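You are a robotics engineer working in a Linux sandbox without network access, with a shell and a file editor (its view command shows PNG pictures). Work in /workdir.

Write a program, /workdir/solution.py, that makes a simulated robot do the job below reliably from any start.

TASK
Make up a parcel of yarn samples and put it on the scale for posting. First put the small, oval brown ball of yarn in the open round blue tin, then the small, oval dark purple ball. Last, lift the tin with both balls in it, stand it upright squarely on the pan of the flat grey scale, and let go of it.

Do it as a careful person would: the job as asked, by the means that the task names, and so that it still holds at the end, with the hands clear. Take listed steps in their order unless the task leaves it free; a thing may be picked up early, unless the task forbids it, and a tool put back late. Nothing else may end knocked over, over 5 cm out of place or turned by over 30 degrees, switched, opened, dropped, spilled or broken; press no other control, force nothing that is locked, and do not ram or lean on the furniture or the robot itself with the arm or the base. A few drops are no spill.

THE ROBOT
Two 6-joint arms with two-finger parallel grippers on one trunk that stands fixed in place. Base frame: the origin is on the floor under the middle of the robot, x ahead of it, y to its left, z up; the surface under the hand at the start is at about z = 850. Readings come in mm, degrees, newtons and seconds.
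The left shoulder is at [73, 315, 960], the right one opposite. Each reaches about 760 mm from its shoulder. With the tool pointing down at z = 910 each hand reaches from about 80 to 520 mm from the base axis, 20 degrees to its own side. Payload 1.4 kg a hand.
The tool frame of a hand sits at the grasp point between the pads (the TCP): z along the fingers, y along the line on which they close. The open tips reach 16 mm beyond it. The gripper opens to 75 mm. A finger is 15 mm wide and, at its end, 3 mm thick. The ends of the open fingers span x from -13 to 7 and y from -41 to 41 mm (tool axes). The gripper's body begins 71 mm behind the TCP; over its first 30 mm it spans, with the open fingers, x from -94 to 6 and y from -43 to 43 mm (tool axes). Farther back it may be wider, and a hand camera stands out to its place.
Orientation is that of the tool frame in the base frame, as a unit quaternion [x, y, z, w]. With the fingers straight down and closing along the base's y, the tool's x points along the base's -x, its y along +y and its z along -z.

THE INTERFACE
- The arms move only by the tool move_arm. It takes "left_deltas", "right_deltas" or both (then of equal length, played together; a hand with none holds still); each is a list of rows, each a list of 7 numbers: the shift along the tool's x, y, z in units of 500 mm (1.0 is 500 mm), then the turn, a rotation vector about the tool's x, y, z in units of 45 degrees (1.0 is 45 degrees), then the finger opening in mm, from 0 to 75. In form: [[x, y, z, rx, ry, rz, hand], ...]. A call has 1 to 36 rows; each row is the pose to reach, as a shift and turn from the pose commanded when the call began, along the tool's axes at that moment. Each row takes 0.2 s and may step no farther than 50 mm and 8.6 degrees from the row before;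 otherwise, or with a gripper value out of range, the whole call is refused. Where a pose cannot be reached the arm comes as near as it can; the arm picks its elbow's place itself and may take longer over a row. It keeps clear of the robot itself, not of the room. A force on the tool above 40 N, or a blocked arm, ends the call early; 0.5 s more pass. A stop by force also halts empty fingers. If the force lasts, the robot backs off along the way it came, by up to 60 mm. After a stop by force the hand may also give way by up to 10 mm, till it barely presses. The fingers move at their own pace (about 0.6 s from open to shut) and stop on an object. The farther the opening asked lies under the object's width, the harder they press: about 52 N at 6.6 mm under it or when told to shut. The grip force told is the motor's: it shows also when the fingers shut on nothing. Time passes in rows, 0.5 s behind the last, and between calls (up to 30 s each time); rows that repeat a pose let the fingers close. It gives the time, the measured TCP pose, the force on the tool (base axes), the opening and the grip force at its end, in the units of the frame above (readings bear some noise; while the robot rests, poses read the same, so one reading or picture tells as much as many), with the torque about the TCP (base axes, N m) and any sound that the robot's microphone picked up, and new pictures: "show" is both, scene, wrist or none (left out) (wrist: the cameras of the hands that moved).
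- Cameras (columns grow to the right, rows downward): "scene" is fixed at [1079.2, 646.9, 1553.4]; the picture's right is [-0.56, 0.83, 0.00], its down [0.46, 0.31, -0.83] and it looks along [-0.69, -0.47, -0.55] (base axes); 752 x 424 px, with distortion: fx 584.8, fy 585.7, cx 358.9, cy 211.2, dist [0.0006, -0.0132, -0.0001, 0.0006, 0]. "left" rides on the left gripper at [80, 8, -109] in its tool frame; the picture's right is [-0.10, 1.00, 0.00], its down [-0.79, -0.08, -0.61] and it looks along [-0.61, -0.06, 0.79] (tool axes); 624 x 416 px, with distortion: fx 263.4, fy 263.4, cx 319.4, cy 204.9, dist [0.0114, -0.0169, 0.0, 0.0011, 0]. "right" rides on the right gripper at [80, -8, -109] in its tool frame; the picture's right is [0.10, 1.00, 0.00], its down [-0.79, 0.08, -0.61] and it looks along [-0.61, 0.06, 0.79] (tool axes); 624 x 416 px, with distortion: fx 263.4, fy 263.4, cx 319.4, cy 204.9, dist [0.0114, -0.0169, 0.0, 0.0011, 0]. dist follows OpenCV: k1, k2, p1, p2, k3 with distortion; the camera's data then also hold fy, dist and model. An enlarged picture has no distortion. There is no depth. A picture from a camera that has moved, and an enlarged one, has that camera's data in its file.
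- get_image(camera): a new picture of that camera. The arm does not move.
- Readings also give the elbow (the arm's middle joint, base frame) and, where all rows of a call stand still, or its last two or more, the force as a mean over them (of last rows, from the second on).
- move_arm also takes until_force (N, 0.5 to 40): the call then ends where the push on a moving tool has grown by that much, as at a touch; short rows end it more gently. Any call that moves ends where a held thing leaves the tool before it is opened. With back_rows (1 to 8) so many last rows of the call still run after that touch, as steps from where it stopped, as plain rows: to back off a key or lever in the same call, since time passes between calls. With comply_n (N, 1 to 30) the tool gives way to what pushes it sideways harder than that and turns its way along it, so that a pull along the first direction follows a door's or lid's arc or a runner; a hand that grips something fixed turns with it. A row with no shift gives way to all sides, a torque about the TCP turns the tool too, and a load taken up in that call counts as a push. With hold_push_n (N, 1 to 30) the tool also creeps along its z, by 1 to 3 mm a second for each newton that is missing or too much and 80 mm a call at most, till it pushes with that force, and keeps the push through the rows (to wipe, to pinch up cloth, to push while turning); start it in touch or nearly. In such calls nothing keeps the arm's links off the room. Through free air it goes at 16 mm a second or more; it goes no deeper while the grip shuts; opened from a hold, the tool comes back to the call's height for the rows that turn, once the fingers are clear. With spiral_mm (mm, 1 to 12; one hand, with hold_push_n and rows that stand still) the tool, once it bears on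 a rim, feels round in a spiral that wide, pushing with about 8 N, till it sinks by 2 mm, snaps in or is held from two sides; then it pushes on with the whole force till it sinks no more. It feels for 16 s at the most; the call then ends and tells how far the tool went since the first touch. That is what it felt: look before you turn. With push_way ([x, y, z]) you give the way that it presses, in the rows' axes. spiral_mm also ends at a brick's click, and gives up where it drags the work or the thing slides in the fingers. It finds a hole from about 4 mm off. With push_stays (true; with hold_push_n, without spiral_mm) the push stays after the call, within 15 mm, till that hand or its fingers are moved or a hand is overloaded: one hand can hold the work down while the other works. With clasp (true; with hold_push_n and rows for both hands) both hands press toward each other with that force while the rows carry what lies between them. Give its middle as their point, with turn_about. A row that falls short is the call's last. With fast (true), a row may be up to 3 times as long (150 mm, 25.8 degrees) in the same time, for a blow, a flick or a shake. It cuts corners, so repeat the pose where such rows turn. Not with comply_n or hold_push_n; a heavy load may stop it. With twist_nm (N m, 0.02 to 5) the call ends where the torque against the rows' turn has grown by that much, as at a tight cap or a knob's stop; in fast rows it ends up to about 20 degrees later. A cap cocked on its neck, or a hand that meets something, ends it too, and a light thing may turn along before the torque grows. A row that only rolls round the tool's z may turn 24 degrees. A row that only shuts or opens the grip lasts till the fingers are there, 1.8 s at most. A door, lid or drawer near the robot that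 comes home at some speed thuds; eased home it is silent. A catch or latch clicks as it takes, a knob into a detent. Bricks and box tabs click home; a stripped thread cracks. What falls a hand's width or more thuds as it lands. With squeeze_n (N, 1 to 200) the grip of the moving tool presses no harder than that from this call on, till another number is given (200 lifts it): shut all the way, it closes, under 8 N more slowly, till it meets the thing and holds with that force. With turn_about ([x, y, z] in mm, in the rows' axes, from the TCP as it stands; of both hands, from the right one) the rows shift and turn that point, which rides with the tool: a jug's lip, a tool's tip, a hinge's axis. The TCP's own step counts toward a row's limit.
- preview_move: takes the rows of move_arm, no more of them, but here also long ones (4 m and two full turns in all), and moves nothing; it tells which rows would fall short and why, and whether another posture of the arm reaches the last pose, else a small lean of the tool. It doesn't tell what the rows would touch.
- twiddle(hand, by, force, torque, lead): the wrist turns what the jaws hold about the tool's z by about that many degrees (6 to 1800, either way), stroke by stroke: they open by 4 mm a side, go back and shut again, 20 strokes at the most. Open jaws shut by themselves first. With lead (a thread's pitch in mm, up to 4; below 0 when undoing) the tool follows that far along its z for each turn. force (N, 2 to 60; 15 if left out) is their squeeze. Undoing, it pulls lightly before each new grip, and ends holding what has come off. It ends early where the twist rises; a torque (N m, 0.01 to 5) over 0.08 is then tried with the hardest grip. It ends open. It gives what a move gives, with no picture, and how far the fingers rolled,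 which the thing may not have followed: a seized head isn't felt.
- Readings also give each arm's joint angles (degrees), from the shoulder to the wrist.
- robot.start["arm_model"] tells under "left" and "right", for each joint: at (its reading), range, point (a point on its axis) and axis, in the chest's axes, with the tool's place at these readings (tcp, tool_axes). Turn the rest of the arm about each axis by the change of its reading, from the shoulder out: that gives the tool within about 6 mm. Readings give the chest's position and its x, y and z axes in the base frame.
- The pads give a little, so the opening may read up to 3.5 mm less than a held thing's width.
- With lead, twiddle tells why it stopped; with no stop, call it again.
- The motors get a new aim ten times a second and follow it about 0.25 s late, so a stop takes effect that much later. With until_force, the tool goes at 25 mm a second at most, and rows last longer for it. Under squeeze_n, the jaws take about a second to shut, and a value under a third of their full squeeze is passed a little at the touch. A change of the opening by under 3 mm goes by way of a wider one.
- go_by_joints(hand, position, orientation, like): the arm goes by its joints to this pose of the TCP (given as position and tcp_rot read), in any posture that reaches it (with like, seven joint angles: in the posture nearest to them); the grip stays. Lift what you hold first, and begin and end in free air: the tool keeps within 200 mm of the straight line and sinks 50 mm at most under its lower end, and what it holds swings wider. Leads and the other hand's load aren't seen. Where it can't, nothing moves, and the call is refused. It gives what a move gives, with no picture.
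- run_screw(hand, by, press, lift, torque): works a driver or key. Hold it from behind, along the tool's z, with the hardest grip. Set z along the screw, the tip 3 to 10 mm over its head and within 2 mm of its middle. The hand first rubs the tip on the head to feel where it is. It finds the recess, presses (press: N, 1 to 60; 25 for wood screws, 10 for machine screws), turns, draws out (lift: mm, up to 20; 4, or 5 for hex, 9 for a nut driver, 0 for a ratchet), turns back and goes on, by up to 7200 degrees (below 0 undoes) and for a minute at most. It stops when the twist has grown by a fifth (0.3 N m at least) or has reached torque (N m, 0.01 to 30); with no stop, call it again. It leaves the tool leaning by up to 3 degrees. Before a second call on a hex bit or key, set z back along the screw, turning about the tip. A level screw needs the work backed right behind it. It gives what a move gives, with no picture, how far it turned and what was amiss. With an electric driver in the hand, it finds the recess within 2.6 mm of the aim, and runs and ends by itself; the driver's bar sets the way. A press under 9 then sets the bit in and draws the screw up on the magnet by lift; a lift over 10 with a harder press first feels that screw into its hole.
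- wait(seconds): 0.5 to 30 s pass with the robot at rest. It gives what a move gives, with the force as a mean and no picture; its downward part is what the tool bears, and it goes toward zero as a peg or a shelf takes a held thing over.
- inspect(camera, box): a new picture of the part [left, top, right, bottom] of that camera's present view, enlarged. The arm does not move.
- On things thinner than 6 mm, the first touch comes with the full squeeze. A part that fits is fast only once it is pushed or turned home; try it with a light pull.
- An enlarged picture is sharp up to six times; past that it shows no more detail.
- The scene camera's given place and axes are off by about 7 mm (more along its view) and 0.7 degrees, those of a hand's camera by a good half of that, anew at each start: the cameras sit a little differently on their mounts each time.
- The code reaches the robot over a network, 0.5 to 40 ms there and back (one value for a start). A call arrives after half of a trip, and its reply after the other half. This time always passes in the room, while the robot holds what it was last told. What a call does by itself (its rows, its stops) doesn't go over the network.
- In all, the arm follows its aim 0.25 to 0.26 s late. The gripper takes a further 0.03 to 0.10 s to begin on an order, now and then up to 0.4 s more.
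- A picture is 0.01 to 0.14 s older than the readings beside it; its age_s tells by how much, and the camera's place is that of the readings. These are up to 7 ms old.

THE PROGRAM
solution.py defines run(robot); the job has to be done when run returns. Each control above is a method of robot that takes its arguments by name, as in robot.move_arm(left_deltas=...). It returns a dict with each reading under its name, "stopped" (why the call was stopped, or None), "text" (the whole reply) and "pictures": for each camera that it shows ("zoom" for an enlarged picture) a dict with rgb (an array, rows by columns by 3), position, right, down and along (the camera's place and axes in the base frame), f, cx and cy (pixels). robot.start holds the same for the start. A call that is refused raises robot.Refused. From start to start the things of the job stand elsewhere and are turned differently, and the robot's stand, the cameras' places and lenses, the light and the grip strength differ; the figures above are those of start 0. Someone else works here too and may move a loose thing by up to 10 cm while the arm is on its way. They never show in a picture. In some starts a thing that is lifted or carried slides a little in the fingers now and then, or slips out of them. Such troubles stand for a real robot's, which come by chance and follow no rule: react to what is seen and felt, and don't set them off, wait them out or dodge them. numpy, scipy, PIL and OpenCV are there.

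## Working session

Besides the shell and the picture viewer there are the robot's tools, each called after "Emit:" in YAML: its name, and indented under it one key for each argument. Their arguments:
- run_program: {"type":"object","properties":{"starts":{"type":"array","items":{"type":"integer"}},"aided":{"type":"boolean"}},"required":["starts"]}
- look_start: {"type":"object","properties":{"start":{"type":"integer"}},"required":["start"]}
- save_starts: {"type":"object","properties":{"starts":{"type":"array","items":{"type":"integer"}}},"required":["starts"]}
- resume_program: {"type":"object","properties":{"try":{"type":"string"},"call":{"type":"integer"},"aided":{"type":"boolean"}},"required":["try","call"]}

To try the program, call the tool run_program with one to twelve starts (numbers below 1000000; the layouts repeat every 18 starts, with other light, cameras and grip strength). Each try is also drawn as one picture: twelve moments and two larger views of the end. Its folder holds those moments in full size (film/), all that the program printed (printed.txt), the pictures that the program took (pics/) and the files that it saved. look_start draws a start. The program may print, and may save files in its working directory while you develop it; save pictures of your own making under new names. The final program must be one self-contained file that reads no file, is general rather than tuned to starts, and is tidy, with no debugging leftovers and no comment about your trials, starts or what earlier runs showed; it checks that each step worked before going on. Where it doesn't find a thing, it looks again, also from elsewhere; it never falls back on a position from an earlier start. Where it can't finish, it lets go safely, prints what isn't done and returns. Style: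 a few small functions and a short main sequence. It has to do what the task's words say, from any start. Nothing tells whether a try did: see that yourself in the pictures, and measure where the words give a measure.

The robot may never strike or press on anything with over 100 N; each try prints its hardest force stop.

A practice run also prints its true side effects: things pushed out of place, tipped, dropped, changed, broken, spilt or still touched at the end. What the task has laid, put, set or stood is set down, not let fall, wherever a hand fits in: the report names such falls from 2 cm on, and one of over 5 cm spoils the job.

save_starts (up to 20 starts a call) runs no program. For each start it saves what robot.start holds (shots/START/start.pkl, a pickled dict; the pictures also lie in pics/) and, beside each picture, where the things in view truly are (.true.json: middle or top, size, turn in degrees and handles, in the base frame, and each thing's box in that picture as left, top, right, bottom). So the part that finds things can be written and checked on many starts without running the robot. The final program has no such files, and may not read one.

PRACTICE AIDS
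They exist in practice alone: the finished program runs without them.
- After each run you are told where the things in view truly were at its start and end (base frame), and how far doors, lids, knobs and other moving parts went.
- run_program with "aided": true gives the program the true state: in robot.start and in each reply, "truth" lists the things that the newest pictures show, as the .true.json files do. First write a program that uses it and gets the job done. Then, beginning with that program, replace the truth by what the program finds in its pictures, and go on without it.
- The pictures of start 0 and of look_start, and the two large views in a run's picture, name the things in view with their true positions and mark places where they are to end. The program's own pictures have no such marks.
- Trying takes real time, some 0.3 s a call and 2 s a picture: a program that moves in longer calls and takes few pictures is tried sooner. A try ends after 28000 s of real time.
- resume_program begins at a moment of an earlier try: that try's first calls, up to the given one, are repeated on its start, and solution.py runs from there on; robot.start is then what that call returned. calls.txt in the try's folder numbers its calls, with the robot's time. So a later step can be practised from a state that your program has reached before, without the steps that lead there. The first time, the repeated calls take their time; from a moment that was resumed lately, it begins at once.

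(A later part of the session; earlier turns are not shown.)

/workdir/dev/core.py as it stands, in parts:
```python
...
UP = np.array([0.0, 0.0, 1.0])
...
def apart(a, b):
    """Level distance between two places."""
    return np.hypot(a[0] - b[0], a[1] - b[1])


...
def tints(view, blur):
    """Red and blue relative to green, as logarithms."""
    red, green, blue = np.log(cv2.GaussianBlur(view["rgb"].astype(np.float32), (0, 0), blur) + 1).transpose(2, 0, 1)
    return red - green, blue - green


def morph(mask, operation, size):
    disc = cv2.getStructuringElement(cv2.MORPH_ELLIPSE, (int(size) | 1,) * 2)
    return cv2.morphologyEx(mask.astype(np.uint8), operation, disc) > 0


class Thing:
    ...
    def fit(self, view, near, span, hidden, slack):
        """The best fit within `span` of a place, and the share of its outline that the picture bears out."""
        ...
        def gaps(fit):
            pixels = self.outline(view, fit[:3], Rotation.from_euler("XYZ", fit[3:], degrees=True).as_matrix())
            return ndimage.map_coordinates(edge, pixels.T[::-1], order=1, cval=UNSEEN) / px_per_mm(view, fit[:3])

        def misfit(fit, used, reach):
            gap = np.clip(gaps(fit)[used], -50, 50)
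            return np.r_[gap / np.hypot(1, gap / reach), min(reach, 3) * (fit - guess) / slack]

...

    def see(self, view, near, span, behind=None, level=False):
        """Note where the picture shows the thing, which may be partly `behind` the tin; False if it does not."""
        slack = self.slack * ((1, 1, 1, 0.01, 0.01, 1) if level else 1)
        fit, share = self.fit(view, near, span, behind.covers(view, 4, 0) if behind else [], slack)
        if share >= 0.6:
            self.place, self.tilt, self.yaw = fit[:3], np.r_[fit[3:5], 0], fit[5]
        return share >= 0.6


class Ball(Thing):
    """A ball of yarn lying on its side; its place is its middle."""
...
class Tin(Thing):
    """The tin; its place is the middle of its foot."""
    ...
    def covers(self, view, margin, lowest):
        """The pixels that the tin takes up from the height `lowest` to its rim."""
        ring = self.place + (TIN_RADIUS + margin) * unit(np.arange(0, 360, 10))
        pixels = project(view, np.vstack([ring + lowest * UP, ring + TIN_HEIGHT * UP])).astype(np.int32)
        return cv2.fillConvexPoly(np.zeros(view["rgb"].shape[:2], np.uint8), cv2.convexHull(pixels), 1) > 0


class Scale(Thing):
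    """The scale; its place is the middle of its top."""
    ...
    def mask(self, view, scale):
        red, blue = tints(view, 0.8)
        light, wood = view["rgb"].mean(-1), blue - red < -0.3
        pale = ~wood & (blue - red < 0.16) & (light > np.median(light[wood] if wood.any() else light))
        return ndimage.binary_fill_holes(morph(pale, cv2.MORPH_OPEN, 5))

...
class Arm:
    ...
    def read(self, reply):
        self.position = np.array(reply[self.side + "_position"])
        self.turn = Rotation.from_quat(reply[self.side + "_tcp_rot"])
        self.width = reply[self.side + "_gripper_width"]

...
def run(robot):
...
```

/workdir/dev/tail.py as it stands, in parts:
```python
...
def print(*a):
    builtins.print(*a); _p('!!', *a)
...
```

Emit:
run_program:
  starts: [32,21,23]
  aided: true

```text
start 32: the program ran to its end; ended at 215 s after 127 calls; force stops 0; side effects: none; picture: runs/009_start32/film.png
truly, at the start (base frame, mm): walnut yarn ball middle [435.0, 250.0, 869.0], turned -90.0 degrees; sample tin middle [416.0, 98.0, 895.0], turned -119.0 degrees; damson yarn ball middle [553.0, 250.0, 869.0], turned -90.0 degrees; yarn scale pan top [508.0, -200.0, 868.0], turned -90.0 degrees; yarn scale tare button middle [404.0, -255.0, 869.0], slid to -0.0 (shut 0.0, open 2.0); yarn scale middle [490.0, -200.0, 859.0], turned -90.0 degrees; wad of wool waste middle [345.0, -555.0, 857.0], turned 10.0 degrees; wad of wool waste middle [400.0, -585.0, 857.0], turned -40.0 degrees; wad of wool waste middle [460.0, -565.0, 857.0], turned -90.0 degrees; lint roller middle [652.0, -399.0, 876.0], turned 0.0 degrees; navy yarn ball middle [656.0, 176.0, 873.0], turned -173.0 degrees; lint roller drum middle [708.0,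 -399.0, 876.0], turned to -0.0 degrees (shut 0.0, open 360.0)
truly, at the end (base frame, mm): walnut yarn ball middle [539.0, -197.0, 891.0], turned -150.0 degrees; sample tin middle [506.0, -199.0, 913.0], turned -136.0 degrees; damson yarn ball middle [488.0, -213.0, 891.0], turned 16.0 degrees; wad of wool waste middle [345.0, -555.0, 857.0], turned 10.0 degrees; wad of wool waste middle [400.0, -585.0, 857.0], turned -40.0 degrees; wad of wool waste middle [460.0, -565.0, 857.0], turned -90.0 degrees; yarn scale tare button middle [404.0, -255.0, 869.0], slid to -0.0 (shut 0.0, open 2.0); empty paper tube middle [550.0, -690.0, 864.0], turned 90.0 degrees; rust yarn cop middle [585.0, 675.0, 876.0], turned 83.0 degrees; lint roller middle [652.0, -399.0, 876.0], turned 0.0 degrees; yarn scale middle [490.0, -200.0, 859.0], turned -90.0 degrees
truly, parts that move: yarn scale tare button slides from 0 (shut) to 2 (open) mm: -0 at the start, -0 to -0 on the way, -0 at the end; lint roller drum turns from 0 (shut) to 360 (open) degrees: -0 at the start, -0 to -0 on the way, -0 at the end

start 21: the program ran to its end; ended at 206 s after 114 calls; force stops 0; side effects: none; picture: runs/009_start21/film.png
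truly, at the start (base frame, mm): walnut yarn ball middle [585.0, 200.0, 869.0], turned -90.0 degrees; sample tin middle [509.0, 58.0, 895.0], turned 0.0 degrees; damson yarn ball middle [703.0, 200.0, 869.0], turned -90.0 degrees; yarn scale pan top [658.0, -250.0, 868.0], turned -90.0 degrees; yarn scale tare button middle [554.0, -305.0, 869.0], slid to -0.0 (shut 0.0, open 2.0); yarn scale middle [640.0, -250.0, 859.0], turned -90.0 degrees; wad of wool waste middle [495.0, -605.0, 857.0], turned 10.0 degrees; wad of wool waste middle [550.0, -635.0, 857.0], turned -40.0 degrees; wad of wool waste middle [610.0, -615.0, 857.0], turned -90.0 degrees; lint roller middle [802.0, -449.0, 876.0], turned 0.0 degrees; navy yarn ball middle [806.0, 126.0, 873.0], turned -173.0 degrees
truly, at the end (base frame, mm): walnut yarn ball middle [677.0, -258.0, 891.0], turned -160.0 degrees; sample tin middle [652.0, -251.0, 913.0], turned -39.0 degrees; damson yarn ball middle [626.0, -260.0, 892.0], turned 12.0 degrees; wad of wool waste middle [495.0, -605.0, 857.0], turned 10.0 degrees; wad of wool waste middle [550.0, -635.0, 857.0], turned -40.0 degrees; yarn scale tare button middle [554.0, -305.0, 869.0], slid to -0.0 (shut 0.0, open 2.0)
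truly, parts that move: yarn scale tare button slides from 0 (shut) to 2 (open) mm: -0 at the start, -0 to -0 on the way, -0 at the end; lint roller drum turns from 0 (shut) to 360 (open) degrees: -0 at the start, -0 to -0 on the way, -0 at the end

start 23: the program ran to its end; ended at 196 s after 111 calls; force stops 0; side effects: none; picture: runs/009_start23/film.png
truly, at the start (base frame, mm): walnut yarn ball middle [485.0, 200.0, 869.0], turned -90.0 degrees; sample tin middle [543.0, 42.0, 895.0], turned 54.0 degrees; damson yarn ball middle [603.0, 200.0, 869.0], turned -90.0 degrees; yarn scale pan top [558.0, -250.0, 868.0], turned -90.0 degrees; yarn scale tare button middle [454.0, -305.0, 869.0], slid to -0.0 (shut 0.0, open 2.0); yarn scale middle [540.0, -250.0, 859.0], turned -90.0 degrees; lint roller middle [702.0, -449.0, 876.0], turned 0.0 degrees; wad of wool waste middle [510.0, -615.0, 857.0], turned -90.0 degrees; wad of wool waste middle [450.0, -635.0, 857.0], turned -40.0 degrees; navy yarn ball middle [706.0, 126.0, 873.0], turned -173.0 degrees; lint roller drum middle [758.0, -449.0, 876.0], turned to -0.0 degrees (shut 0.0, open 360.0); rust yarn cop middle [635.0, 625.0, 876.0], turned 83.0 degrees; maroon yarn cop middle [799.0, 427.0, 873.0], turned -6.0 degrees
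truly, at the end (base frame, mm): walnut yarn ball middle [577.0, -234.0, 891.0], turned -155.0 degrees; sample tin middle [558.0, -251.0, 913.0], turned 24.0 degrees; damson yarn ball middle [527.0, -268.0, 891.0], turned -148.0 degrees; wad of wool waste middle [395.0, -605.0, 857.0], turned 10.0 degrees; wad of wool waste middle [450.0, -635.0, 857.0], turned -40.0 degrees; yarn scale tare button middle [454.0, -305.0, 869.0], slid to -0.0 (shut 0.0, open 2.0); wad of wool waste middle [510.0, -615.0, 857.0], turned -90.0 degrees; yarn scale middle [540.0, -250.0, 859.0], turned -90.0 degrees
truly, parts that move: yarn scale tare button slides from 0 (shut) to 2 (open) mm: -0 at the start, -0 to -0 on the way, -0 at the end; lint roller drum turns from 0 (shut) to 360 (open) degrees: -0 at the start, -0 to -0 on the way, -0 at the end
```

View /workdir/dev/a.png

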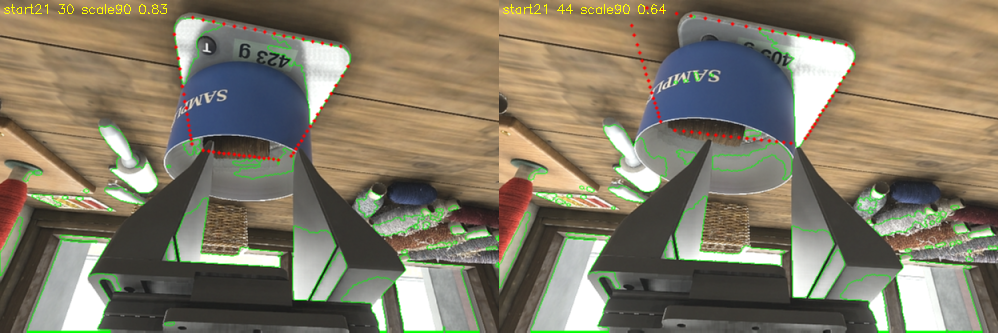

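```bash
cd /workdir && for s in 32 21; do echo == $s; awk '/right scale near/{f=1} f' runs/009_start$s/full.txt | grep -v "yarn ball" | cut -c1-150 | tail -n +4 | head -48; done
```

```text
== 32
   see#25 right tin near [429,10,847] 90 -> [433,10,847] [0.4,0.3,0.0] 0.89 OK ERR[6,-2,-3]
151-154 r [385,-229,1010] hd 12 tilt 25 err [4,3,2] F [1,1,1] w 75.0
   see#26 right scale near [497,-204,865] 90 -> [497,-207,865] [0.4,-0.3,-5.9] 1.0 OK ERR[7,-7,-3]
154-158 r [353,17,1010] hd 85 tilt 25 err [0,-3,0] F [-4,-4,-2] w 49.7
158-161 r [353,17,977] hd 85 tilt 25 err [-1,2,-3] F [1,1,2] w 49.7
161-162 r [353,17,917] hd 85 tilt 25 err [0,1,3] F [1,2,3] w 49.7
      TRUTH sample tin [427,12,895] -> [436,32,900] -106.0 4
   grip 0 4.7 [349,20,919]
      TRUTH sample tin [436,32,900] -> [439,28,945] -107.0 4
      TRUTH sample tin [439,28,945] -> [447,31,951] -107.0 5
      TRUTH sample tin [447,31,951] -> [449,34,964] -107.0 5
164-168 r [364,27,989] hd 85 tilt 25 err [-2,-2,-5] F [-1,-2,-6] w 4.7
      TRUTH sample tin [449,34,964] -> [528,-188,972] -135.0 3
      TRUTH sample tin [528,-188,972] -> [531,-195,975] -136.0 4
168-174 r [454,-164,989] hd 56 tilt 25 err [0,2,3] F [-5,0,-7] w 4.7
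      TRUTH sample tin [531,-195,975] -> [535,-197,939] -135.0 5
174-176 r [454,-164,950] hd 56 tilt 25 err [4,0,6] F [1,0,-2] w 4.7
      TRUTH sample tin [535,-197,939] -> [539,-196,920] -135.0 6
   push [461,-163,936] F [3,1,3] t 179.9 t: 179.9
      TRUTH sample tin [539,-196,921] -> [535,-197,920] -135.0 5
180-183 r [454,-164,936] hd 56 tilt 25 err [3,0,0] F [-1,-1,-1] w 4.7
      TRUTH sample tin [535,-197,920] -> [536,-198,913] -135.0 0
   grip 50 50.5 [457,-166,936]
184-186 r [454,-164,995] hd 56 tilt 25 err [0,-2,-2] F [0,1,-2] w 50.5
186-187 r [454,-166,1010] hd 56 tilt 25 err [0,1,6] F [-2,0,-1] w 50.5
187-190 r [408,-232,1010] hd 11 tilt 25 err [1,3,-1] F [3,1,1] w 50.5
   see#27 right tin near [521,-210,865] 90 -> [549,-206,854] [0.5,2.8,0.0] 0.83 OK ERR[13,-8,-14]
190-191 r [385,-231,1010] hd 12 tilt 25 err [0,-1,1] F [3,1,1] w 50.5
   see#28 right scale near [497,-207,865] 90 -> [499,-206,864] [0.1,0.2,-6.0] 0.98 OK ERR[9,-6,-4]
   see#29 right tin near [549,-206,854] 14 -> [547,-206,862] [0.0,0.0,-0.0] 0.77 OK ERR[11,-8,-6]
191-194 r [454,-164,1010] hd 56 tilt 25 err [0,-6,3] F [-5,-1,-2] w 50.5
194-195 r [454,-164,995] hd 56 tilt 25 err [0,2,4] F [-3,-1,1] w 50.5
195-198 r [454,-164,935] hd 56 tilt 25 err [0,1,0] F [0,1,1] w 50.5
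      TRUTH sample tin [536,-198,913] -> [530,-196,919] -136.0 5
   grip 0 4.9 [452,-161,935]
      TRUTH sample tin [530,-196,919] -> [509,-198,921] -136.0 6
      TRUTH sample tin [509,-198,921] -> [505,-199,920] -137.0 6
199-201 r [423,-166,935] hd 56 tilt 25 err [3,2,-1] F [1,0,0] w 4.9
      TRUTH sample tin [505,-199,920] -> [506,-199,913] -136.0 0
   grip 50 50.2 [420,-168,933]
203-205 r [423,-166,995] hd 56 tilt 25 err [-1,-1,-6] F [0,-1,-1] w 50.2
205-206 r [422,-166,1010] hd 56 tilt 24 err [0,-1,4] F [-3,0,-3] w 50.2
206-209 r [434,-228,1010] hd 11 tilt 25 err [0,3,-2] F [3,1,1] w 50.2
   see#30 right tin near [547,-206,862] 90 -> [517,-200,855] [0.7,2.2,-0.0] 0.86 OK ERR[11,-1,-13]
209-210 r [386,-230,1010] hd 12 tilt 25 err [2,-3,1] F [3,0,2] w 50.2
   see#31 right scale near [499,-206,864] 90 -> [499,-205,864] [0.1,0.6,-6.0] 0.76 OK ERR[9,-5,-4]
   see#32 right tin near [517,-200,855] 14 -> [516,-204,863] [0.0,0.0,-0.0] 0.83 OK ERR[10,-5,-5]
210-216 r [203,-505,1010] hd -55 tilt 20 err [-5,5,-1] F [-1,2,-2] w 50.2
== 21
   see#26 right tin near [514,60,839] 90 -> [507,48,844] [0.2,0.6,0.0] 0.92 OK ERR[-2,-10,-6]
160-163 r [426,58,1010] hd 83 tilt 45 err [-4,2,0] F [-4,-3,-2] w 50.0
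163-164 r [426,58,974] hd 83 tilt 45 err [3,1,2] F [4,3,2] w 50.0
164-168 r [426,58,914] hd 83 tilt 45 err [-1,0,-1] F [-2,-2,1] w 50.0
      TRUTH sample tin [509,58,895] -> [500,51,900] -6.0 4
   grip 0 6.5 [426,58,914]
      TRUTH sample tin [500,51,900] -> [496,45,931] -6.0 5
      TRUTH sample tin [496,45,931] -> [501,50,936] -6.0 4
      TRUTH sample tin [501,50,936] -> [505,54,948] -6.0 4
      TRUTH sample tin [505,54,948] -> [509,58,972] -6.0 5
169-174 r [438,67,985] hd 83 tilt 45 err [-3,-2,2] F [4,1,-3] w 6.5
      TRUTH sample tin [509,58,972] -> [651,-233,971] -38.0 3
      TRUTH sample tin [651,-233,971] -> [651,-245,970] -39.0 3
174-182 r [595,-197,985] hd 50 tilt 45 err [2,4,0] F [-2,1,-4] w 6.5
      TRUTH sample tin [651,-245,970] -> [651,-249,934] -39.0 4
182-184 r [595,-197,946] hd 50 tilt 45 err [1,0,2] F [2,0,-2] w 6.5
      TRUTH sample tin [651,-249,934] -> [660,-249,920] -39.0 5
   push [604,-197,930] F [0,1,1] t 187.9 t: 187.9
      TRUTH sample tin [659,-249,920] -> [656,-250,920] -39.0 5
      TRUTH sample tin [656,-250,920] -> [652,-250,918] -39.0 4
188-191 r [595,-197,930] hd 50 tilt 45 err [1,-1,0] F [0,0,-1] w 6.5
      TRUTH sample tin [652,-250,918] -> [652,-251,913] -39.0 0
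   grip 50 49.9 [600,-198,936]
192-194 r [595,-197,991] hd 50 tilt 45 err [1,-2,1] F [-2,0,-1] w 49.9
194-196 r [596,-198,1010] hd 50 tilt 45 err [-1,0,7] F [-13,0,-5] w 49.9
196-198 r [542,-259,1010] hd 5 tilt 25 err [0,0,-1] F [0,0,-1] w 49.9
   see#27 right tin near [657,-249,861] 90 -> [648,-252,856] [-0.4,1.6,-0.0] 0.89 OK ERR[-4,-1,-12]
198-200 r [518,-259,1010] hd 5 tilt 25 err [2,-1,-6] F [6,1,3] w 49.9
   see#28 right scale near [633,-249,861] 90 -> [633,-250,861] [-0.3,0.7,0.7] 0.87 OK ERR[-7,0,-7]
   see#29 right tin near [648,-252,856] 14 -> [646,-250,862] [0.0,0.0,-0.0] 0.79 OK ERR[-6,1,-6]
200-206 r [203,-505,1010] hd -55 tilt 20 err [-1,2,2] F [0,2,-1] w 49.9
```

```bash
cd /workdir && grep -n "TRUTH sample tin" runs/009_start32/full.txt | head -5; n=$(grep -n "TRUTH sample tin" runs/009_start32/full.txt | head -1 | cut -d: -f1); sed -n "$((n-12)),$((n+25))p" runs/009_start32/full.txt | cut -c1-150
```

```text
8:      TRUTH sample tin [416,98,895] -> [427,12,895] -119.0 0
109:      TRUTH sample tin [427,12,895] -> [436,32,900] -106.0 4
111:      TRUTH sample tin [436,32,900] -> [439,28,945] -107.0 4
112:      TRUTH sample tin [439,28,945] -> [447,31,951] -107.0 5
113:      TRUTH sample tin [447,31,951] -> [449,34,964] -107.0 5sed: invalid option -- '4'
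Usage: sed [OPTION]... {script-only-if-no-other-script} [input-file]...

  -n, --quiet, --silent
                 suppress automatic printing of pattern space
      --debug
                 annotate program execution
  -e script, --expression=script
                 add the script to the commands to be executed
  -f script-file, --file=script-file
                 add the contents of script-file to the commands to be executed
  --follow-symlinks
                 follow symlinks when processing in place
  -i[SUFFIX], --in-place[=SUFFIX]
                 edit files in place (makes backup if SUFFIX supplied)
  -l N, --line-length=N
                 specify the desired line-wrap length for the 'l' command
  --posix
                 disable all GNU extensions.
  -E, -r, --regexp-extended
                 use extended regular expressions in the script
                 (for portability use POSIX -E).
  -s, --separate
                 consider files as separate rather than as a single,
                 continuous long stream.
      --sandbox
                 operate in sandbox mode (disable e/r/w commands).
  -u, --unbuffered
                 load minimal amounts of data from the input files and flush
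                 the output buffers more often
  -z, --null-data
                 separate lines by NUL characters
      --help     display this help and exit
      --version  output version information and exit

If no -e, --expression, -f, or --file option is given, then the first
non-option argument is taken as the sed script to interpret.  All
remaining arguments are names of input files; if no input files are
specified, then the standard input is read.

GNU sed home page: <https://www.gnu.org/software/sed/>.
General help using GNU software: <https://www.gnu.org/gethelp/>.
```

```bash
cd /workdir && head -22 runs/009_start32/full.txt | cut -c1-150; echo; head -14 runs/008_start32/full.txt | cut -c1-150; ls runs/009_start32; head -12 runs/009_start32/calls.txt | cut -c1-150
```

```text
0-2 l [306,298,980] hd -1 tilt 0 err [-2,0,-5] F [1,0,-2] w 75.1
2-3 l [304,298,1010] hd 0 tilt 1 err [1,0,3] F [-2,1,-1] w 75.1
3-7 l [203,505,1010] hd 55 tilt 20 err [1,0,5] F [1,0,2] w 75.1
7-9 r [306,-298,980] hd 1 tilt 0 err [0,-1,-4] F [-1,1,-1] w 75.0
9-10 r [306,-298,1010] hd 0 tilt 1 err [-1,0,1] F [-2,0,-2] w 75.0
10-14 r [203,-505,1010] hd -55 tilt 20 err [1,1,4] F [0,0,2] w 75.0
   see#0 scene tin near [420,90,850] 100 -> [432,93,844] [-0.5,-1.0,0.0] 0.93 OK ERR[16,-5,-6]
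      TRUTH sample tin [416,98,895] -> [427,12,895] -119.0 0
14-19 l [331,149,1010] hd -29 tilt 25 err [-2,3,-2] F [-3,2,-2] w 75.1
   see#1 left tin near [432,93,850] 90 -> [432,6,849] [-0.7,-0.5,0.0] 0.92 OK ERR[5,-6,-1]
   see#2 left tin near [432,93,850] 90 -> [431,8,846] [-0.1,-0.1,-0.0] 0.9 OK ERR[4,-4,-4]
19-22 l [340,79,1010] hd -38 tilt 25 err [1,1,3] F [-3,3,-3] w 75.1
   see#3 left tin near [431,8,846] 90 -> [428,9,848] [-0.3,-0.2,0.0] 0.9 OK ERR[1,-3,-2]
22-28 l [203,505,1010] hd 55 tilt 20 err [3,-6,-4] F [-1,-3,-1] w 75.1
   see#4 scene brown ball near [420,90,869] 100 -> [506,188,869] [-0.0,0.0,11.2] 0.25 no 
   see#5 scene brown ball near [600,90,869] 100 -> [712,172,869] [-0.0,-0.0,-3.6] 0.23 no 
   see#6 scene brown ball near [420,270,869] 100 -> [460,235,869] [-0.0,-0.0,0.9] 0.88 OK ERR[25,-15,0]
28-34 l [346,254,1010] hd -9 tilt 25 err [-3,5,-1] F [-2,0,-2] w 75.1
   see#7 left brown ball near [460,235,869] 90 -> [427,251,874] [-0.0,-0.0,2.1] 0.94 OK ERR[-8,1,5]
34-37 l [394,250,1010] hd 2 tilt 25 err [0,-1,0] F [-5,1,-4] w 75.1
37-40 l [394,250,952] hd 2 tilt 25 err [1,0,0] F [0,-1,2] w 75.1
   see#8 left brown ball near [427,251,874] 25 -> [429,250,873] [-0.0,0.0,1.1] 0.98 OK ERR[-6,0,4]

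0-2 l [306,298,980] hd -1 tilt 0 err [-1,0,-6] F [1,0,-2] w 75.1
2-3 l [305,298,1010] hd 0 tilt 1 err [1,0,3] F [-2,1,-1] w 75.1
3-7 l [203,505,1010] hd 55 tilt 20 err [0,-1,5] F [0,-1,1] w 75.1
7-9 r [306,-298,980] hd 1 tilt 0 err [-1,-1,-5] F [-1,1,-1] w 75.0
9-10 r [305,-298,1010] hd 0 tilt 1 err [0,0,2] F [-1,0,-2] w 75.0
10-14 r [203,-505,1010] hd -55 tilt 20 err [1,2,3] F [0,2,0] w 75.0
   see#0 scene tin near [420,90,850] 100 -> [432,93,844] [-0.5,-1.1,-0.0] 0.93 OK ERR[16,-5,-6]
14-19 l [331,149,1010] hd -29 tilt 25 err [-1,3,-2] F [-3,2,-2] w 75.1
   see#1 left tin near [432,93,850] 90 -> [420,94,845] [-0.5,-0.2,-0.0] 0.89 OK ERR[4,-4,-5]
   see#2 left tin near [432,93,850] 90 -> [419,95,846] [-0.1,-0.2,0.0] 0.82 OK ERR[3,-3,-4]
19-25 l [203,505,1010] hd 55 tilt 20 err [7,-5,-2] F [0,-2,-2] w 75.1
   see#3 scene brown ball near [420,90,869] 100 -> [502,186,869] [0.0,-0.0,11.2] 0.29 no 
   see#4 scene brown ball near [600,90,869] 100 -> [714,172,869] [0.0,0.0,-10.9] 0.21 no 
   see#5 scene brown ball near [420,270,869] 100 -> [460,234,869] [-0.0,-0.0,2.4] 0.88 OK ERR[25,-16,0]
calls.txt
film
film.png
full.txt
log2.pkl
pics
printed.txt
solution.py
1 2.1 s move_arm
2 3.4 s move_arm
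3 6.9 s move_arm
4 8.8 s move_arm
5 10.2 s move_arm
6 13.7 s move_arm
7 13.7 s inspect
8 19.3 s move_arm
9 19.3 s inspect
10 19.6 s inspect
11 21.5 s move_arm
12 21.5 s inspect
```

```bash
cd /workdir && cat > dev/t_scale2.py <<'E'
import sys,pickle,glob,re; sys.path.insert(0,'dev')
from core import *
from multiprocessing import Pool
np.set_printoptions(suppress=True,precision=0,linewidth=200)
class S2(Scale):
    def __init__(s,t): s.t=t
    def mask(self, view, scale):
        red, blue = tints(view, 0.8)
        light, wood = view["rgb"].mean(-1), blue - red < -0.3
        pale = ~wood & (blue - red < 0.16) & (light > self.t*np.median(light[wood] if wood.any() else light))
        return ndimage.binary_fill_holes(morph(pale, cv2.MORPH_OPEN, 5))
def job(run):
    log=pickle.load(open(run+'/log2.pkl','rb')); out=[]; seen={}; tin=Tin()
    for i,e in enumerate(log):
        T=e['truth'].get('yarn scale')
        if e['tag'].startswith('tin') and e['fits'][0]['share']>.6: tin.place=e['fits'][0]['pose'][:3]
        if e['tag'].startswith('scale') and e['fits'][0]['share']>.6:
            on=apart(tin.place,T['centre'])<250 and e['cam']!='scene'
            key=(e['cam'],bool(on))
            seen[key]=seen.get(key,0)+1
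            if seen[key]>2 and e['fits'][0]['share']>.8: continue
            v=e['view']; f=e['fits'][0]; s=''
            for t in (1,.7,.45):
                q,sh=S2(t).fit(v,f['near'],f['span'],tin.covers(v,4,0) if on else [],Scale.slack); s+=f" | {q[:3]-np.array(T['centre'])-9*UP} {q[5]:.0f} {sh:.2f}"
            out.append(f"{key} {run[5:]} {i}"+s)
    return out
for l in sorted(sum(Pool(2).map(job,sorted(glob.glob('runs/00[79]*'))+['runs/008_start21']),[])): print(l)
E
time python3 dev/t_scale2.py
```

```text
('right', False) 007_start21 26 | [-16.   2. -13.] 1 1.00 | [-18.   2. -12.] 0 1.00 | [-20.   2. -11.] 1 1.00
('right', False) 007_start21 27 | [-7.  1. -7.] 1 1.00 | [-9.  0. -6.] 0 1.00 | [-11.   0.  -5.] 1 1.00
('right', False) 007_start23 26 | [5. 5. 8.] 1 1.00 | [4. 5. 9.] 1 1.00 | [4. 5. 9.] 1 1.00
('right', False) 007_start23 27 | [-1.  3.  3.] 1 1.00 | [-2.  4.  4.] 1 1.00 | [-2.  4.  4.] 1 1.00
('right', False) 007_start28 24 | [ 4.  1. -1.] 2 0.97 | [ 3.  1. -1.] 2 0.95 | [ 2.  1. -0.] 2 0.95
('right', False) 007_start28 25 | [-1.  0. -6.] 2 0.95 | [-2.  0. -5.] 2 0.95 | [-2.  0. -4.] 3 0.95
('right', False) 007_start32 24 | [ 6.  2. -2.] -6 1.00 | [3. 2. 1.] -6 1.00 | [2. 2. 1.] -6 1.00
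('right', False) 007_start32 25 | [ 7. -4. -3.] -5 1.00 | [ 4. -5. -1.] -6 1.00 | [ 3. -5. -1.] -6 1.00
('right', False) 007_start34 27 | [-10.   9.  -4.] -1 1.00 | [-12.   9.  -4.] -1 1.00 | [-13.   9.  -4.] -1 1.00
('right', False) 007_start34 28 | [-4. -0. -1.] -1 1.00 | [-7. -0. -1.] -1 1.00 | [-7. -0. -1.] -1 1.00
('right', False) 008_start21 24 | [-16.   2. -13.] 1 1.00 | [-19.   1. -12.] 1 1.00 | [-20.   1. -11.] 1 1.00
('right', False) 008_start21 25 | [-7.  1. -7.] 1 1.00 | [-10.   0.  -6.] 1 1.00 | [-11.   1.  -5.] 1 1.00
('right', False) 009_start21 24 | [-16.   1. -13.] 1 1.00 | [-19.   1. -12.] 1 1.00 | [-20.   1. -11.] 1 1.00
('right', False) 009_start21 25 | [-7.  1. -7.] 1 1.00 | [-10.   0.  -6.] 1 1.00 | [-11.   1.  -5.] 1 1.00
('right', False) 009_start23 23 | [5. 5. 9.] 1 1.00 | [ 3.  5. 10.] 1 1.00 | [ 3.  5. 10.] 1 1.00
('right', False) 009_start23 24 | [-1.  4.  3.] 1 1.00 | [-3.  4.  4.] 1 1.00 | [-3.  4.  4.] 1 1.00
('right', True) 007_start21 31 | [-6. -3. -8.] 1 0.90 | [-9. -3. -5.] 0 1.00 | [-11.  -3.  -5.] 0 1.00
('right', True) 007_start23 31 | [-1.  3.  4.] 0 1.00 | [-2.  4.  5.] 0 1.00 | [-2.  4.  5.] 1 1.00
('right', True) 007_start27 26 | [-3. -3. -5.] -0 1.00 | [-6. -3. -4.] -1 1.00 | [-7. -3. -4.] -1 1.00
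('right', True) 007_start27 27 | [-1. -3. -4.] -0 1.00 | [-4. -3. -3.] -1 1.00 | [-5. -2. -2.] -1 1.00
('right', True) 007_start28 29 | [-1. -0. -6.] 2 1.00 | [-1. -0. -5.] 2 1.00 | [-1.  0. -4.] 2 1.00
('right', True) 007_start28 32 | [-0. -1. -5.] 2 1.00 | [-1. -0. -4.] 2 1.00 | [-1. -0. -3.] 2 1.00
('right', True) 007_start32 29 | [ 9. -9. -6.] -6 0.87 | [ 5. -9. -1.] -6 1.00 | [ 4. -9. -1.] -6 1.00
('right', True) 007_start32 32 | [ 8. -6. -7.] -6 0.89 | [ 5. -7. -1.] -6 1.00 | [ 4. -6. -0.] -6 1.00
('right', True) 007_start34 32 | [-4. -1. -1.] -1 0.90 | [-6. -1. -1.] -0 1.00 | [-7. -1. -0.] -1 1.00
('right', True) 008_start21 30 | [-6.  0. -8.] 1 0.83 | [-10.  -1.  -6.] 0 1.00 | [-11.  -1.  -4.] 0 1.00
('right', True) 008_start21 35 | [-7. -3. -7.] 0 1.00 | [-10.  -4.  -6.] 0 1.00 | [-11.  -3.  -5.] 0 1.00
('right', True) 008_start21 44 | [-26. -19. -13.] -90 0.64 | [-32. -23. -10.] -90 0.70 | [-29. -19. -14.] -90 0.72
('right', True) 009_start21 28 | [-7.  0. -7.] 1 0.87 | [-10.  -1.  -6.] -0 1.00 | [-10.  -0.  -4.] 1 1.00
('right', True) 009_start23 27 | [-0.  4.  4.] 0 1.00 | [-3.  4.  5.] 0 1.00 | [-3.  4.  6.] 0 1.00
('right', True) 009_start32 23 | [ 7.  2. -2.] -6 1.00 | [4. 2. 1.] -6 1.00 | [3. 2. 1.] -6 1.00
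('right', True) 009_start32 24 | [ 7. -4. -3.] -6 1.00 | [ 4. -4. -0.] -6 1.00 | [ 3. -4. -0.] -6 1.00
('right', True) 009_start32 31 | [ 9. -5. -4.] -6 0.76 | [ 4. -5. -2.] -6 1.00 | [ 4. -5. -2.] -6 1.00
('scene', False) 007_start21 25 | [  1. -10.  11.] 0 1.00 | [ 2. -4. 16.] 0 1.00 | [ 2. -0. 20.] 0 0.98
('scene', False) 007_start23 25 | [29. -2.  7.] 1 1.00 | [30.  1.  9.] 1 1.00 | [32.  6. 14.] 1 0.92
('scene', False) 007_start27 25 | [11. -5.  5.] -0 1.00 | [10. -9.  8.] -1 1.00 | [  9. -12.  11.] -0 1.00
('scene', False) 007_start28 23 | [-11.  -8.  -7.] -0 1.00 | [-13.  -5.  -3.] -1 1.00 | [-12.  -5.  -4.] -1 1.00
('scene', False) 007_start32 23 | [16. -5. -6.] -0 1.00 | [20. -5. -1.] -0 1.00 | [22. -5.  1.] 0 1.00
('scene', False) 007_start34 26 | [12.  8. -1.] -0 1.00 | [12.  9. -0.] 0 1.00 | [12.  9. -0.] 0 1.00
('scene', False) 008_start21 23 | [ 1. -9. 11.] 0 0.98 | [ 2. -4. 17.] 0 1.00 | [ 2.  0. 21.] 0 0.98
('scene', False) 009_start21 23 | [ 1. -9. 11.] 0 1.00 | [ 2. -4. 17.] 0 1.00 | [ 2. -0. 20.] 0 0.98
('scene', False) 009_start23 22 | [  5. -10.   0.] 84 0.69 | [-7. 21. -2.] -86 0.52 | [ 2. -5. -4.] 71 0.31
('scene', False) 009_start32 22 | [17. -5. -5.] -0 1.00 | [-167.  213.   -1.] 31 0.31 | [23. -5.  2.] 0 1.00
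real	0m20.775s
user	0m31.757s
sys	0m2.331s
```

```bash
cd /workdir && python3 - <<'E'
s=open('dev/core.py').read()
a=s.index('        def misfit(fit, used, reach):'); b=s.index('    def see(self, view')
s=s[:a]+'''        def misfit(fit, guess, used, reach):
            gap = np.clip(gaps(fit)[used], -50, 50)
            return np.r_[gap / np.hypot(1, gap / reach), min(reach, 3) * (fit - guess) / slack]

        def refine(guess):
            fit = guess
            for reach in (8, 3, 1.5):
                fit = least_squares(misfit, fit, bounds=(guess - 3 * slack, guess + 3 * slack),
                                    args=(guess, np.abs(gaps(fit)) < 25, reach), max_nfev=25).x
            gap = np.abs(gaps(fit))
            return fit, np.sum(gap < 2.5) / max(np.sum(gap < 1000), self.least_in_view * len(gap))

        def cost(guess):
            return np.minimum(np.abs(gaps(guess)), self.stride).sum()

        steps = np.linspace(-span, span, 2 * round(span / self.stride) + 1)
        guesses = [min((np.r_[near + (dx, dy, 0), 0, 0, yaw] for dx, dy in product(steps, steps)), key=cost)
                   for yaw in self.yaws]
        return max(map(refine, sorted(guesses, key=cost)[:4]), key=lambda found: found[1])

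'''+s[b:]
s=s.replace("(light > np.median(light[wood]","(light > 0.9 * np.median(light[wood]")
open('dev/core.py','w').write(s)
E
cat > dev/t_all.py <<'E'
import sys,pickle,glob,re,time; sys.path.insert(0,'dev')
from core import *
from multiprocessing import Pool
np.set_printoptions(suppress=True,precision=0,linewidth=200)
TH={'tin':Tin(),'scale':Scale(),'brown ball':Ball('brown',90,21,.3),'purple ball':Ball('purple',67,20.3,.4)}
N={'brown ball': 'walnut yarn ball', 'purple ball': 'damson yarn ball', 'tin': 'sample tin', 'scale': 'yarn scale'}
pat=sys.argv[1]
def job(run):
    log=pickle.load(open(run+'/log2.pkl','rb')); out=[]; tin=Tin()
    for i,e in enumerate(log):
        for f in e.get('fits',[]):
            if f['name']=='tin' and f['share']>.6: tin.place=f['pose'][:3]
            if not re.search(pat,e['cam']+' '+e['tag']): continue
            T=e['truth'].get(N[f['name']]); th=TH[f['name']]; v=e['view']
            c=np.array(T['centre'])+{'tin': -45, 'scale': 9}.get(f['name'], 0) * UP if T else np.zeros(3)
            on=f['name']=='scale' and apart(tin.place,c)<250 and e['cam']!='scene'
            t0=time.time(); q,sh=th.fit(v,f['near'],f['span'],tin.covers(v,4,0) if on else [],th.slack); dt=time.time()-t0
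            out.append((run[5:],i,e['cam'],e['tag'],f['share'],f['pose'][:3]-c,f['pose'][5],sh,q[:3]-c,q[5],dt,np.abs(f['near']-c)[:2].max()<f['span']))
    return out
runs=sorted(r for g in sys.argv[2:] for r in glob.glob('runs/'+g))
R=sum(Pool(2).map(job,runs),[])
pickle.dump(R,open('/tmp/R.pkl','wb'))
for r in R:
    far=np.hypot(*r[8][:2])>(45 if r[2]=='scene' else 22)
    if (far and r[7]>.45) or (r[11] and (r[7]<.78 or far)) or abs(r[4]-r[7])>.15: print(*r[:4],f'old {r[4]:.2f}',r[5],round(r[6]),f'new {r[7]:.2f}',r[8],round(r[9]),'in' if r[11] else 'out')
print(len(R),'fits, mean time',np.mean([r[10] for r in R]))
E
time python3 dev/t_all.py 'scale|ball' '00[79]*' 008_start21
```

```text
007_start21 4 scene brown ball100 old 0.19 [-69. -32.   0.] -68 new 0.67 [ -9. -11.   1.] 3 out
007_start23 6 left brown ball90 old 0.62 [-3. -6. -2.] -5 new 0.62 [-3. -6. -2.] -5 in
007_start23 24 scene scale100 old 0.47 [-6. 24. -2.] -86 new 0.73 [  1. -15.  -4.] 84 out
007_start34 4 scene brown ball100 old 0.15 [-67. -13.   0.] -62 new 0.42 [-20.   2.  -4.] 8 out
007_start34 15 scene purple ball100 old 0.27 [ -9. -11.   0.] -95 new 0.44 [-5.  1. -1.] 17 out
007_start34 25 scene scale100 old 0.14 [-99. 197.  -3.] -63 new 0.30 [-83. 175.   0.] 2 out
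008_start21 4 scene brown ball100 old 0.19 [-69. -33.   0.] -66 new 0.65 [-16. -12.  -1.] 6 out
008_start21 44 right scale90 old 0.64 [-26. -19. -13.] -90 new 0.84 [-7.  1. -7.] 1 in
008_start21 57 right scale90 old 0.83 [-7.  0. -7.] 0 new 1.00 [-7.  1. -7.] 1 in
009_start21 4 scene brown ball100 old 0.19 [-69. -32.   0.] -65 new 0.54 [-22. -14.  -2.] 9 out
009_start23 6 left brown ball90 old 0.65 [-4. -2. -0.] 1 new 0.69 [-5. -2.  0.] 0 in
174 fits, mean time 0.5952175088312434
real	1m1.476s
user	1m42.513s
sys	0m1.501s
```

```bash
cd /workdir && python3 - <<'E'
import pickle,numpy as np
R=pickle.load(open('/tmp/R.pkl','rb'))
for tag in ('brown ball90','brown ball25','purple ball90','purple ball25','brown ball100','purple ball100'):
    print(tag,sorted(round(r[7],2).item() for r in R if r[3]==tag and r[11]), 'out', sorted(round(r[7],2).item() for r in R if r[3]==tag and not r[11])[-6:])
E
python3 dev/show2.py dev/a.png 2 1 009_start23:6,7 006_start19:left.brown
```

```text
brown ball90 [0.62, 0.69, 0.83, 0.83, 0.88, 0.88, 0.94, 0.94, 0.94, 0.96] out []
brown ball25 [0.83, 0.85, 0.94, 0.94, 0.98, 0.98, 0.98, 1.0, 1.0, 1.0] out []
purple ball90 [0.83, 0.85, 1.0, 1.0, 1.0, 1.0, 1.0, 1.0, 1.0, 1.0] out []
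purple ball25 [0.85, 0.85, 1.0, 1.0, 1.0, 1.0, 1.0, 1.0, 1.0, 1.0] out []
brown ball100 [0.81, 0.85, 0.88] out [0.95, 0.96, 0.98, 0.98, 0.98, 1.0]
purple ball100 [1.0, 1.0, 1.0] out [0.88, 0.88, 0.9, 1.0, 1.0, 1.0]
```

View /workdir/dev/a.png

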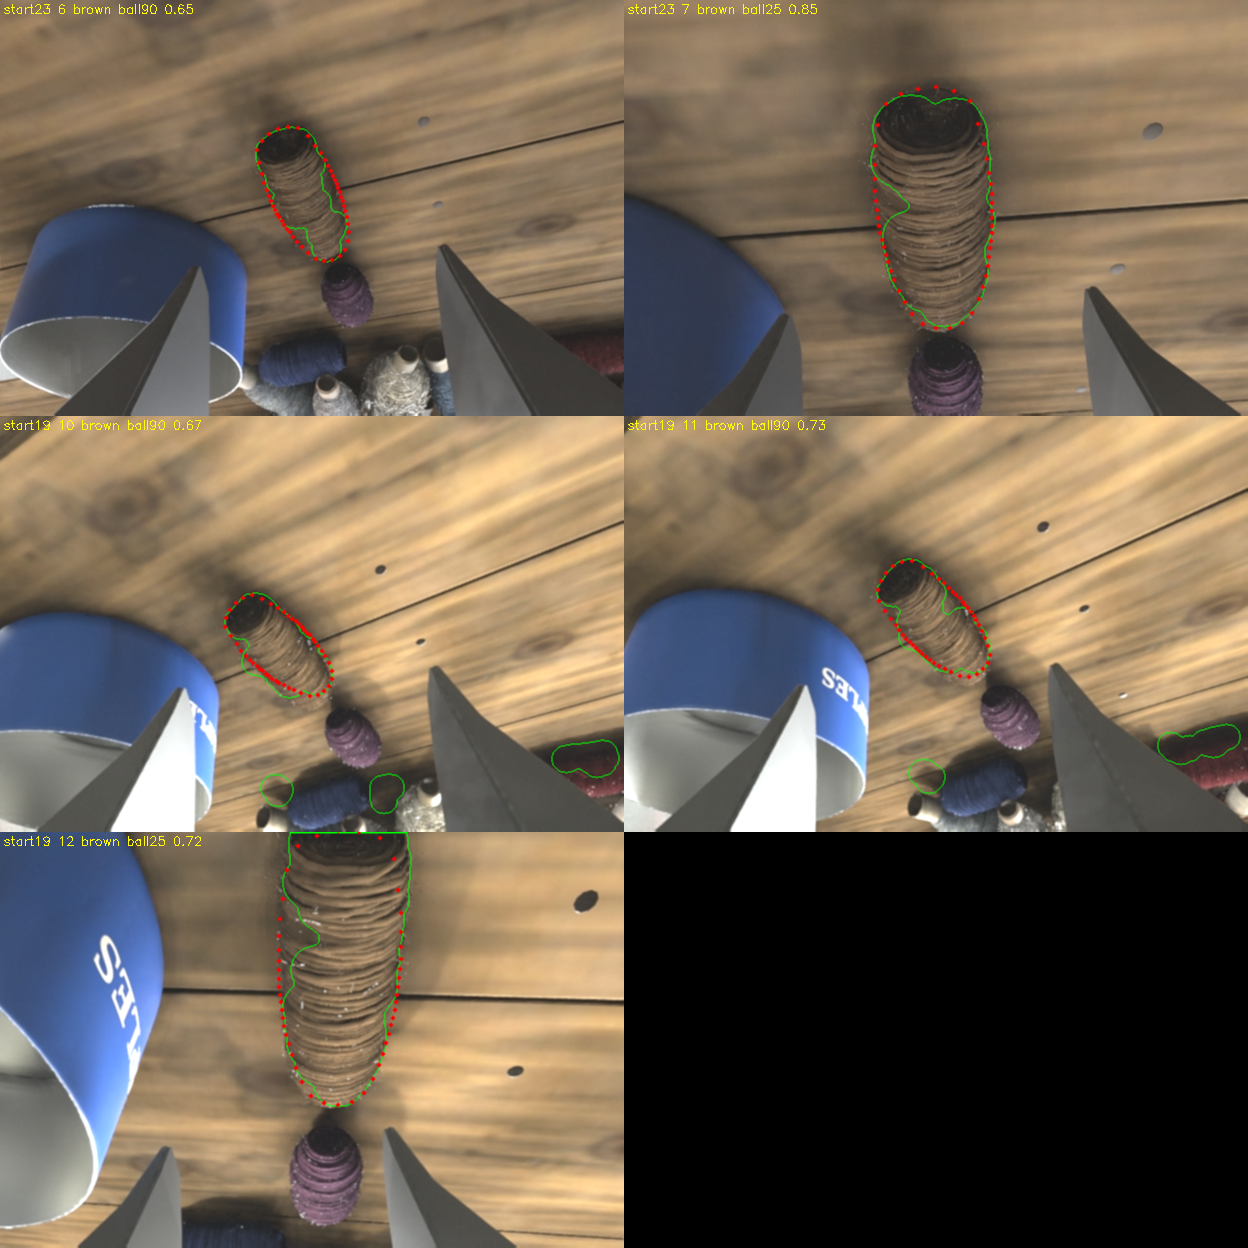

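```bash
cd /workdir && cat > dev/t_brown.py <<'E'
import sys,pickle,glob,re,time; sys.path.insert(0,'dev')
from core import *
from multiprocessing import Pool
np.set_printoptions(suppress=True,precision=2,linewidth=200)
class B(Ball):
    def mask(self, view, scale):
        lo,k,rmax,close=self.p
        light = view["rgb"].astype(np.float32).mean(-1)
        black, usual = np.percentile(light, [0.2, 50])
        dark = cv2.GaussianBlur(light, (0, 0), 2) < black + 0.17 * (usual - black)
        red, blue = tints(view, 2)
        fine, coarse = (cv2.GaussianBlur(np.log(light + 15), (0, 0), blur) for blur in (0.7, 1.6))
        texture = cv2.medianBlur(np.clip(4000 * np.abs(fine - coarse), 0, 255).astype(np.uint8), 13)
        strands = texture > max(lo, k * np.median(texture))
        yarn = strands & (blue < -0.05) & (red > 0.05) & (red < rmax) | dark & (blue < 0.01)
        self.med=np.median(texture)
        return morph(ndimage.binary_fill_holes(morph(yarn, cv2.MORPH_CLOSE, close * scale)), cv2.MORPH_OPEN, 18 * scale)
V=[];seen=set()
for run in sorted(glob.glob('runs/0*/log2.pkl')):
    for i,e in enumerate(pickle.load(open(run,'rb'))):
        for f in e.get('fits',[]):
            key=(run.split('start')[1],e['cam'],e['tag'])
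            if f['name']=='brown ball' and f['share']>.55 and key not in seen: seen.add(key); V.append((key,e['view'],f))
P=[(70,3,.42,4),(70,3,.55,4),(55,2.5,.42,4),(55,2.5,.5,4),(45,2.2,.5,4),(55,2.5,.5,8),(40,2,.5,4),(30,2.5,.5,4)]
def job(x):
    key,v,f=x; b=B('brown',90,21,.3); o=[]; b.yaws=[f['pose'][5]]
    for p in P:
        b.p=p; q,sh=b.fit(v,f['pose'][:3],0,[],b.slack); o.append(sh)
    return key,b.med,np.array(o)
R=Pool(2).map(job,V)
for r in sorted(R,key=lambda r:r[0][1:]): print(*r)
print(np.mean([r[2] for r in R],0),np.min([r[2] for r in R],0))
E
time python3 dev/t_brown.py
```

```text
('19/log2.pkl', 'left', 'brown ball25') 14.0 [0.72 0.72 0.83 0.83 0.83 0.83 0.87 0.93]
('21/log2.pkl', 'left', 'brown ball25') 16.0 [0.96 0.96 0.96 0.96 0.98 0.94 0.98 0.98]
('27/log2.pkl', 'left', 'brown ball25') 15.0 [0.98 0.98 0.98 0.98 0.98 0.98 0.98 0.98]
('32/log2.pkl', 'left', 'brown ball25') 31.0 [0.86 0.86 0.81 0.81 0.81 0.81 0.79 0.81]
('23/log2.pkl', 'left', 'brown ball25') 11.0 [0.85 0.85 0.94 0.94 0.96 0.96 1.   0.98]
('28/log2.pkl', 'left', 'brown ball25') 13.0 [0.94 0.94 0.96 0.96 0.94 0.96 0.94 0.96]
('34/log2.pkl', 'left', 'brown ball25') 13.0 [0.94 0.94 0.96 0.96 0.94 0.96 0.94 0.88]
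('19/log2.pkl', 'left', 'brown ball90') 14.0 [0.65 0.65 0.58 0.58 0.5  0.56 0.48 0.42]
('21/log2.pkl', 'left', 'brown ball90') 19.0 [0.77 0.77 0.77 0.77 0.77 0.81 0.75 0.77]
('27/log2.pkl', 'left', 'brown ball90') 18.0 [0.94 0.94 0.9  0.9  0.77 0.85 0.69 0.77]
('32/log2.pkl', 'left', 'brown ball90') 19.0 [0.98 0.98 0.92 0.92 0.83 0.92 0.69 0.83]
('23/log2.pkl', 'left', 'brown ball90') 15.0 [0.67 0.67 0.9  0.9  0.88 0.88 0.79 0.65]
('28/log2.pkl', 'left', 'brown ball90') 18.0 [0.88 0.88 0.81 0.81 0.58 0.81 0.56 0.58]
('34/log2.pkl', 'left', 'brown ball90') 26.0 [0.94 0.94 0.9  0.9  0.81 0.9  0.79 0.9 ]
('19/log2.pkl', 'scene', 'brown ball100') 19.0 [0.96 0.96 0.81 0.81 0.62 0.81 0.48 0.75]
('21/log2.pkl', 'scene', 'brown ball100') 17.0 [0.9  0.9  0.83 0.83 0.62 0.79 0.58 0.62]
('27/log2.pkl', 'scene', 'brown ball100') 16.0 [0.79 0.79 0.79 0.79 0.71 0.75 0.67 0.67]
('32/log2.pkl', 'scene', 'brown ball100') 25.0 [0.85 0.85 0.92 0.92 0.88 0.88 0.83 0.92]
('23/log2.pkl', 'scene', 'brown ball100') 16.0 [0.93 0.93 0.9  0.9  0.82 0.9  0.78 0.78]
('28/log2.pkl', 'scene', 'brown ball100') 20.0 [1.   1.   0.85 0.85 0.73 0.88 0.6  0.81]
('34/log2.pkl', 'scene', 'brown ball100') 21.0 [0.96 0.96 0.85 0.85 0.79 0.83 0.65 0.83]
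[0.88 0.88 0.86 0.86 0.8  0.86 0.75 0.8 ] [0.65 0.65 0.58 0.58 0.5  0.56 0.48 0.42]
real	0m21.062s
user	0m31.191s
sys	0m3.367s
```

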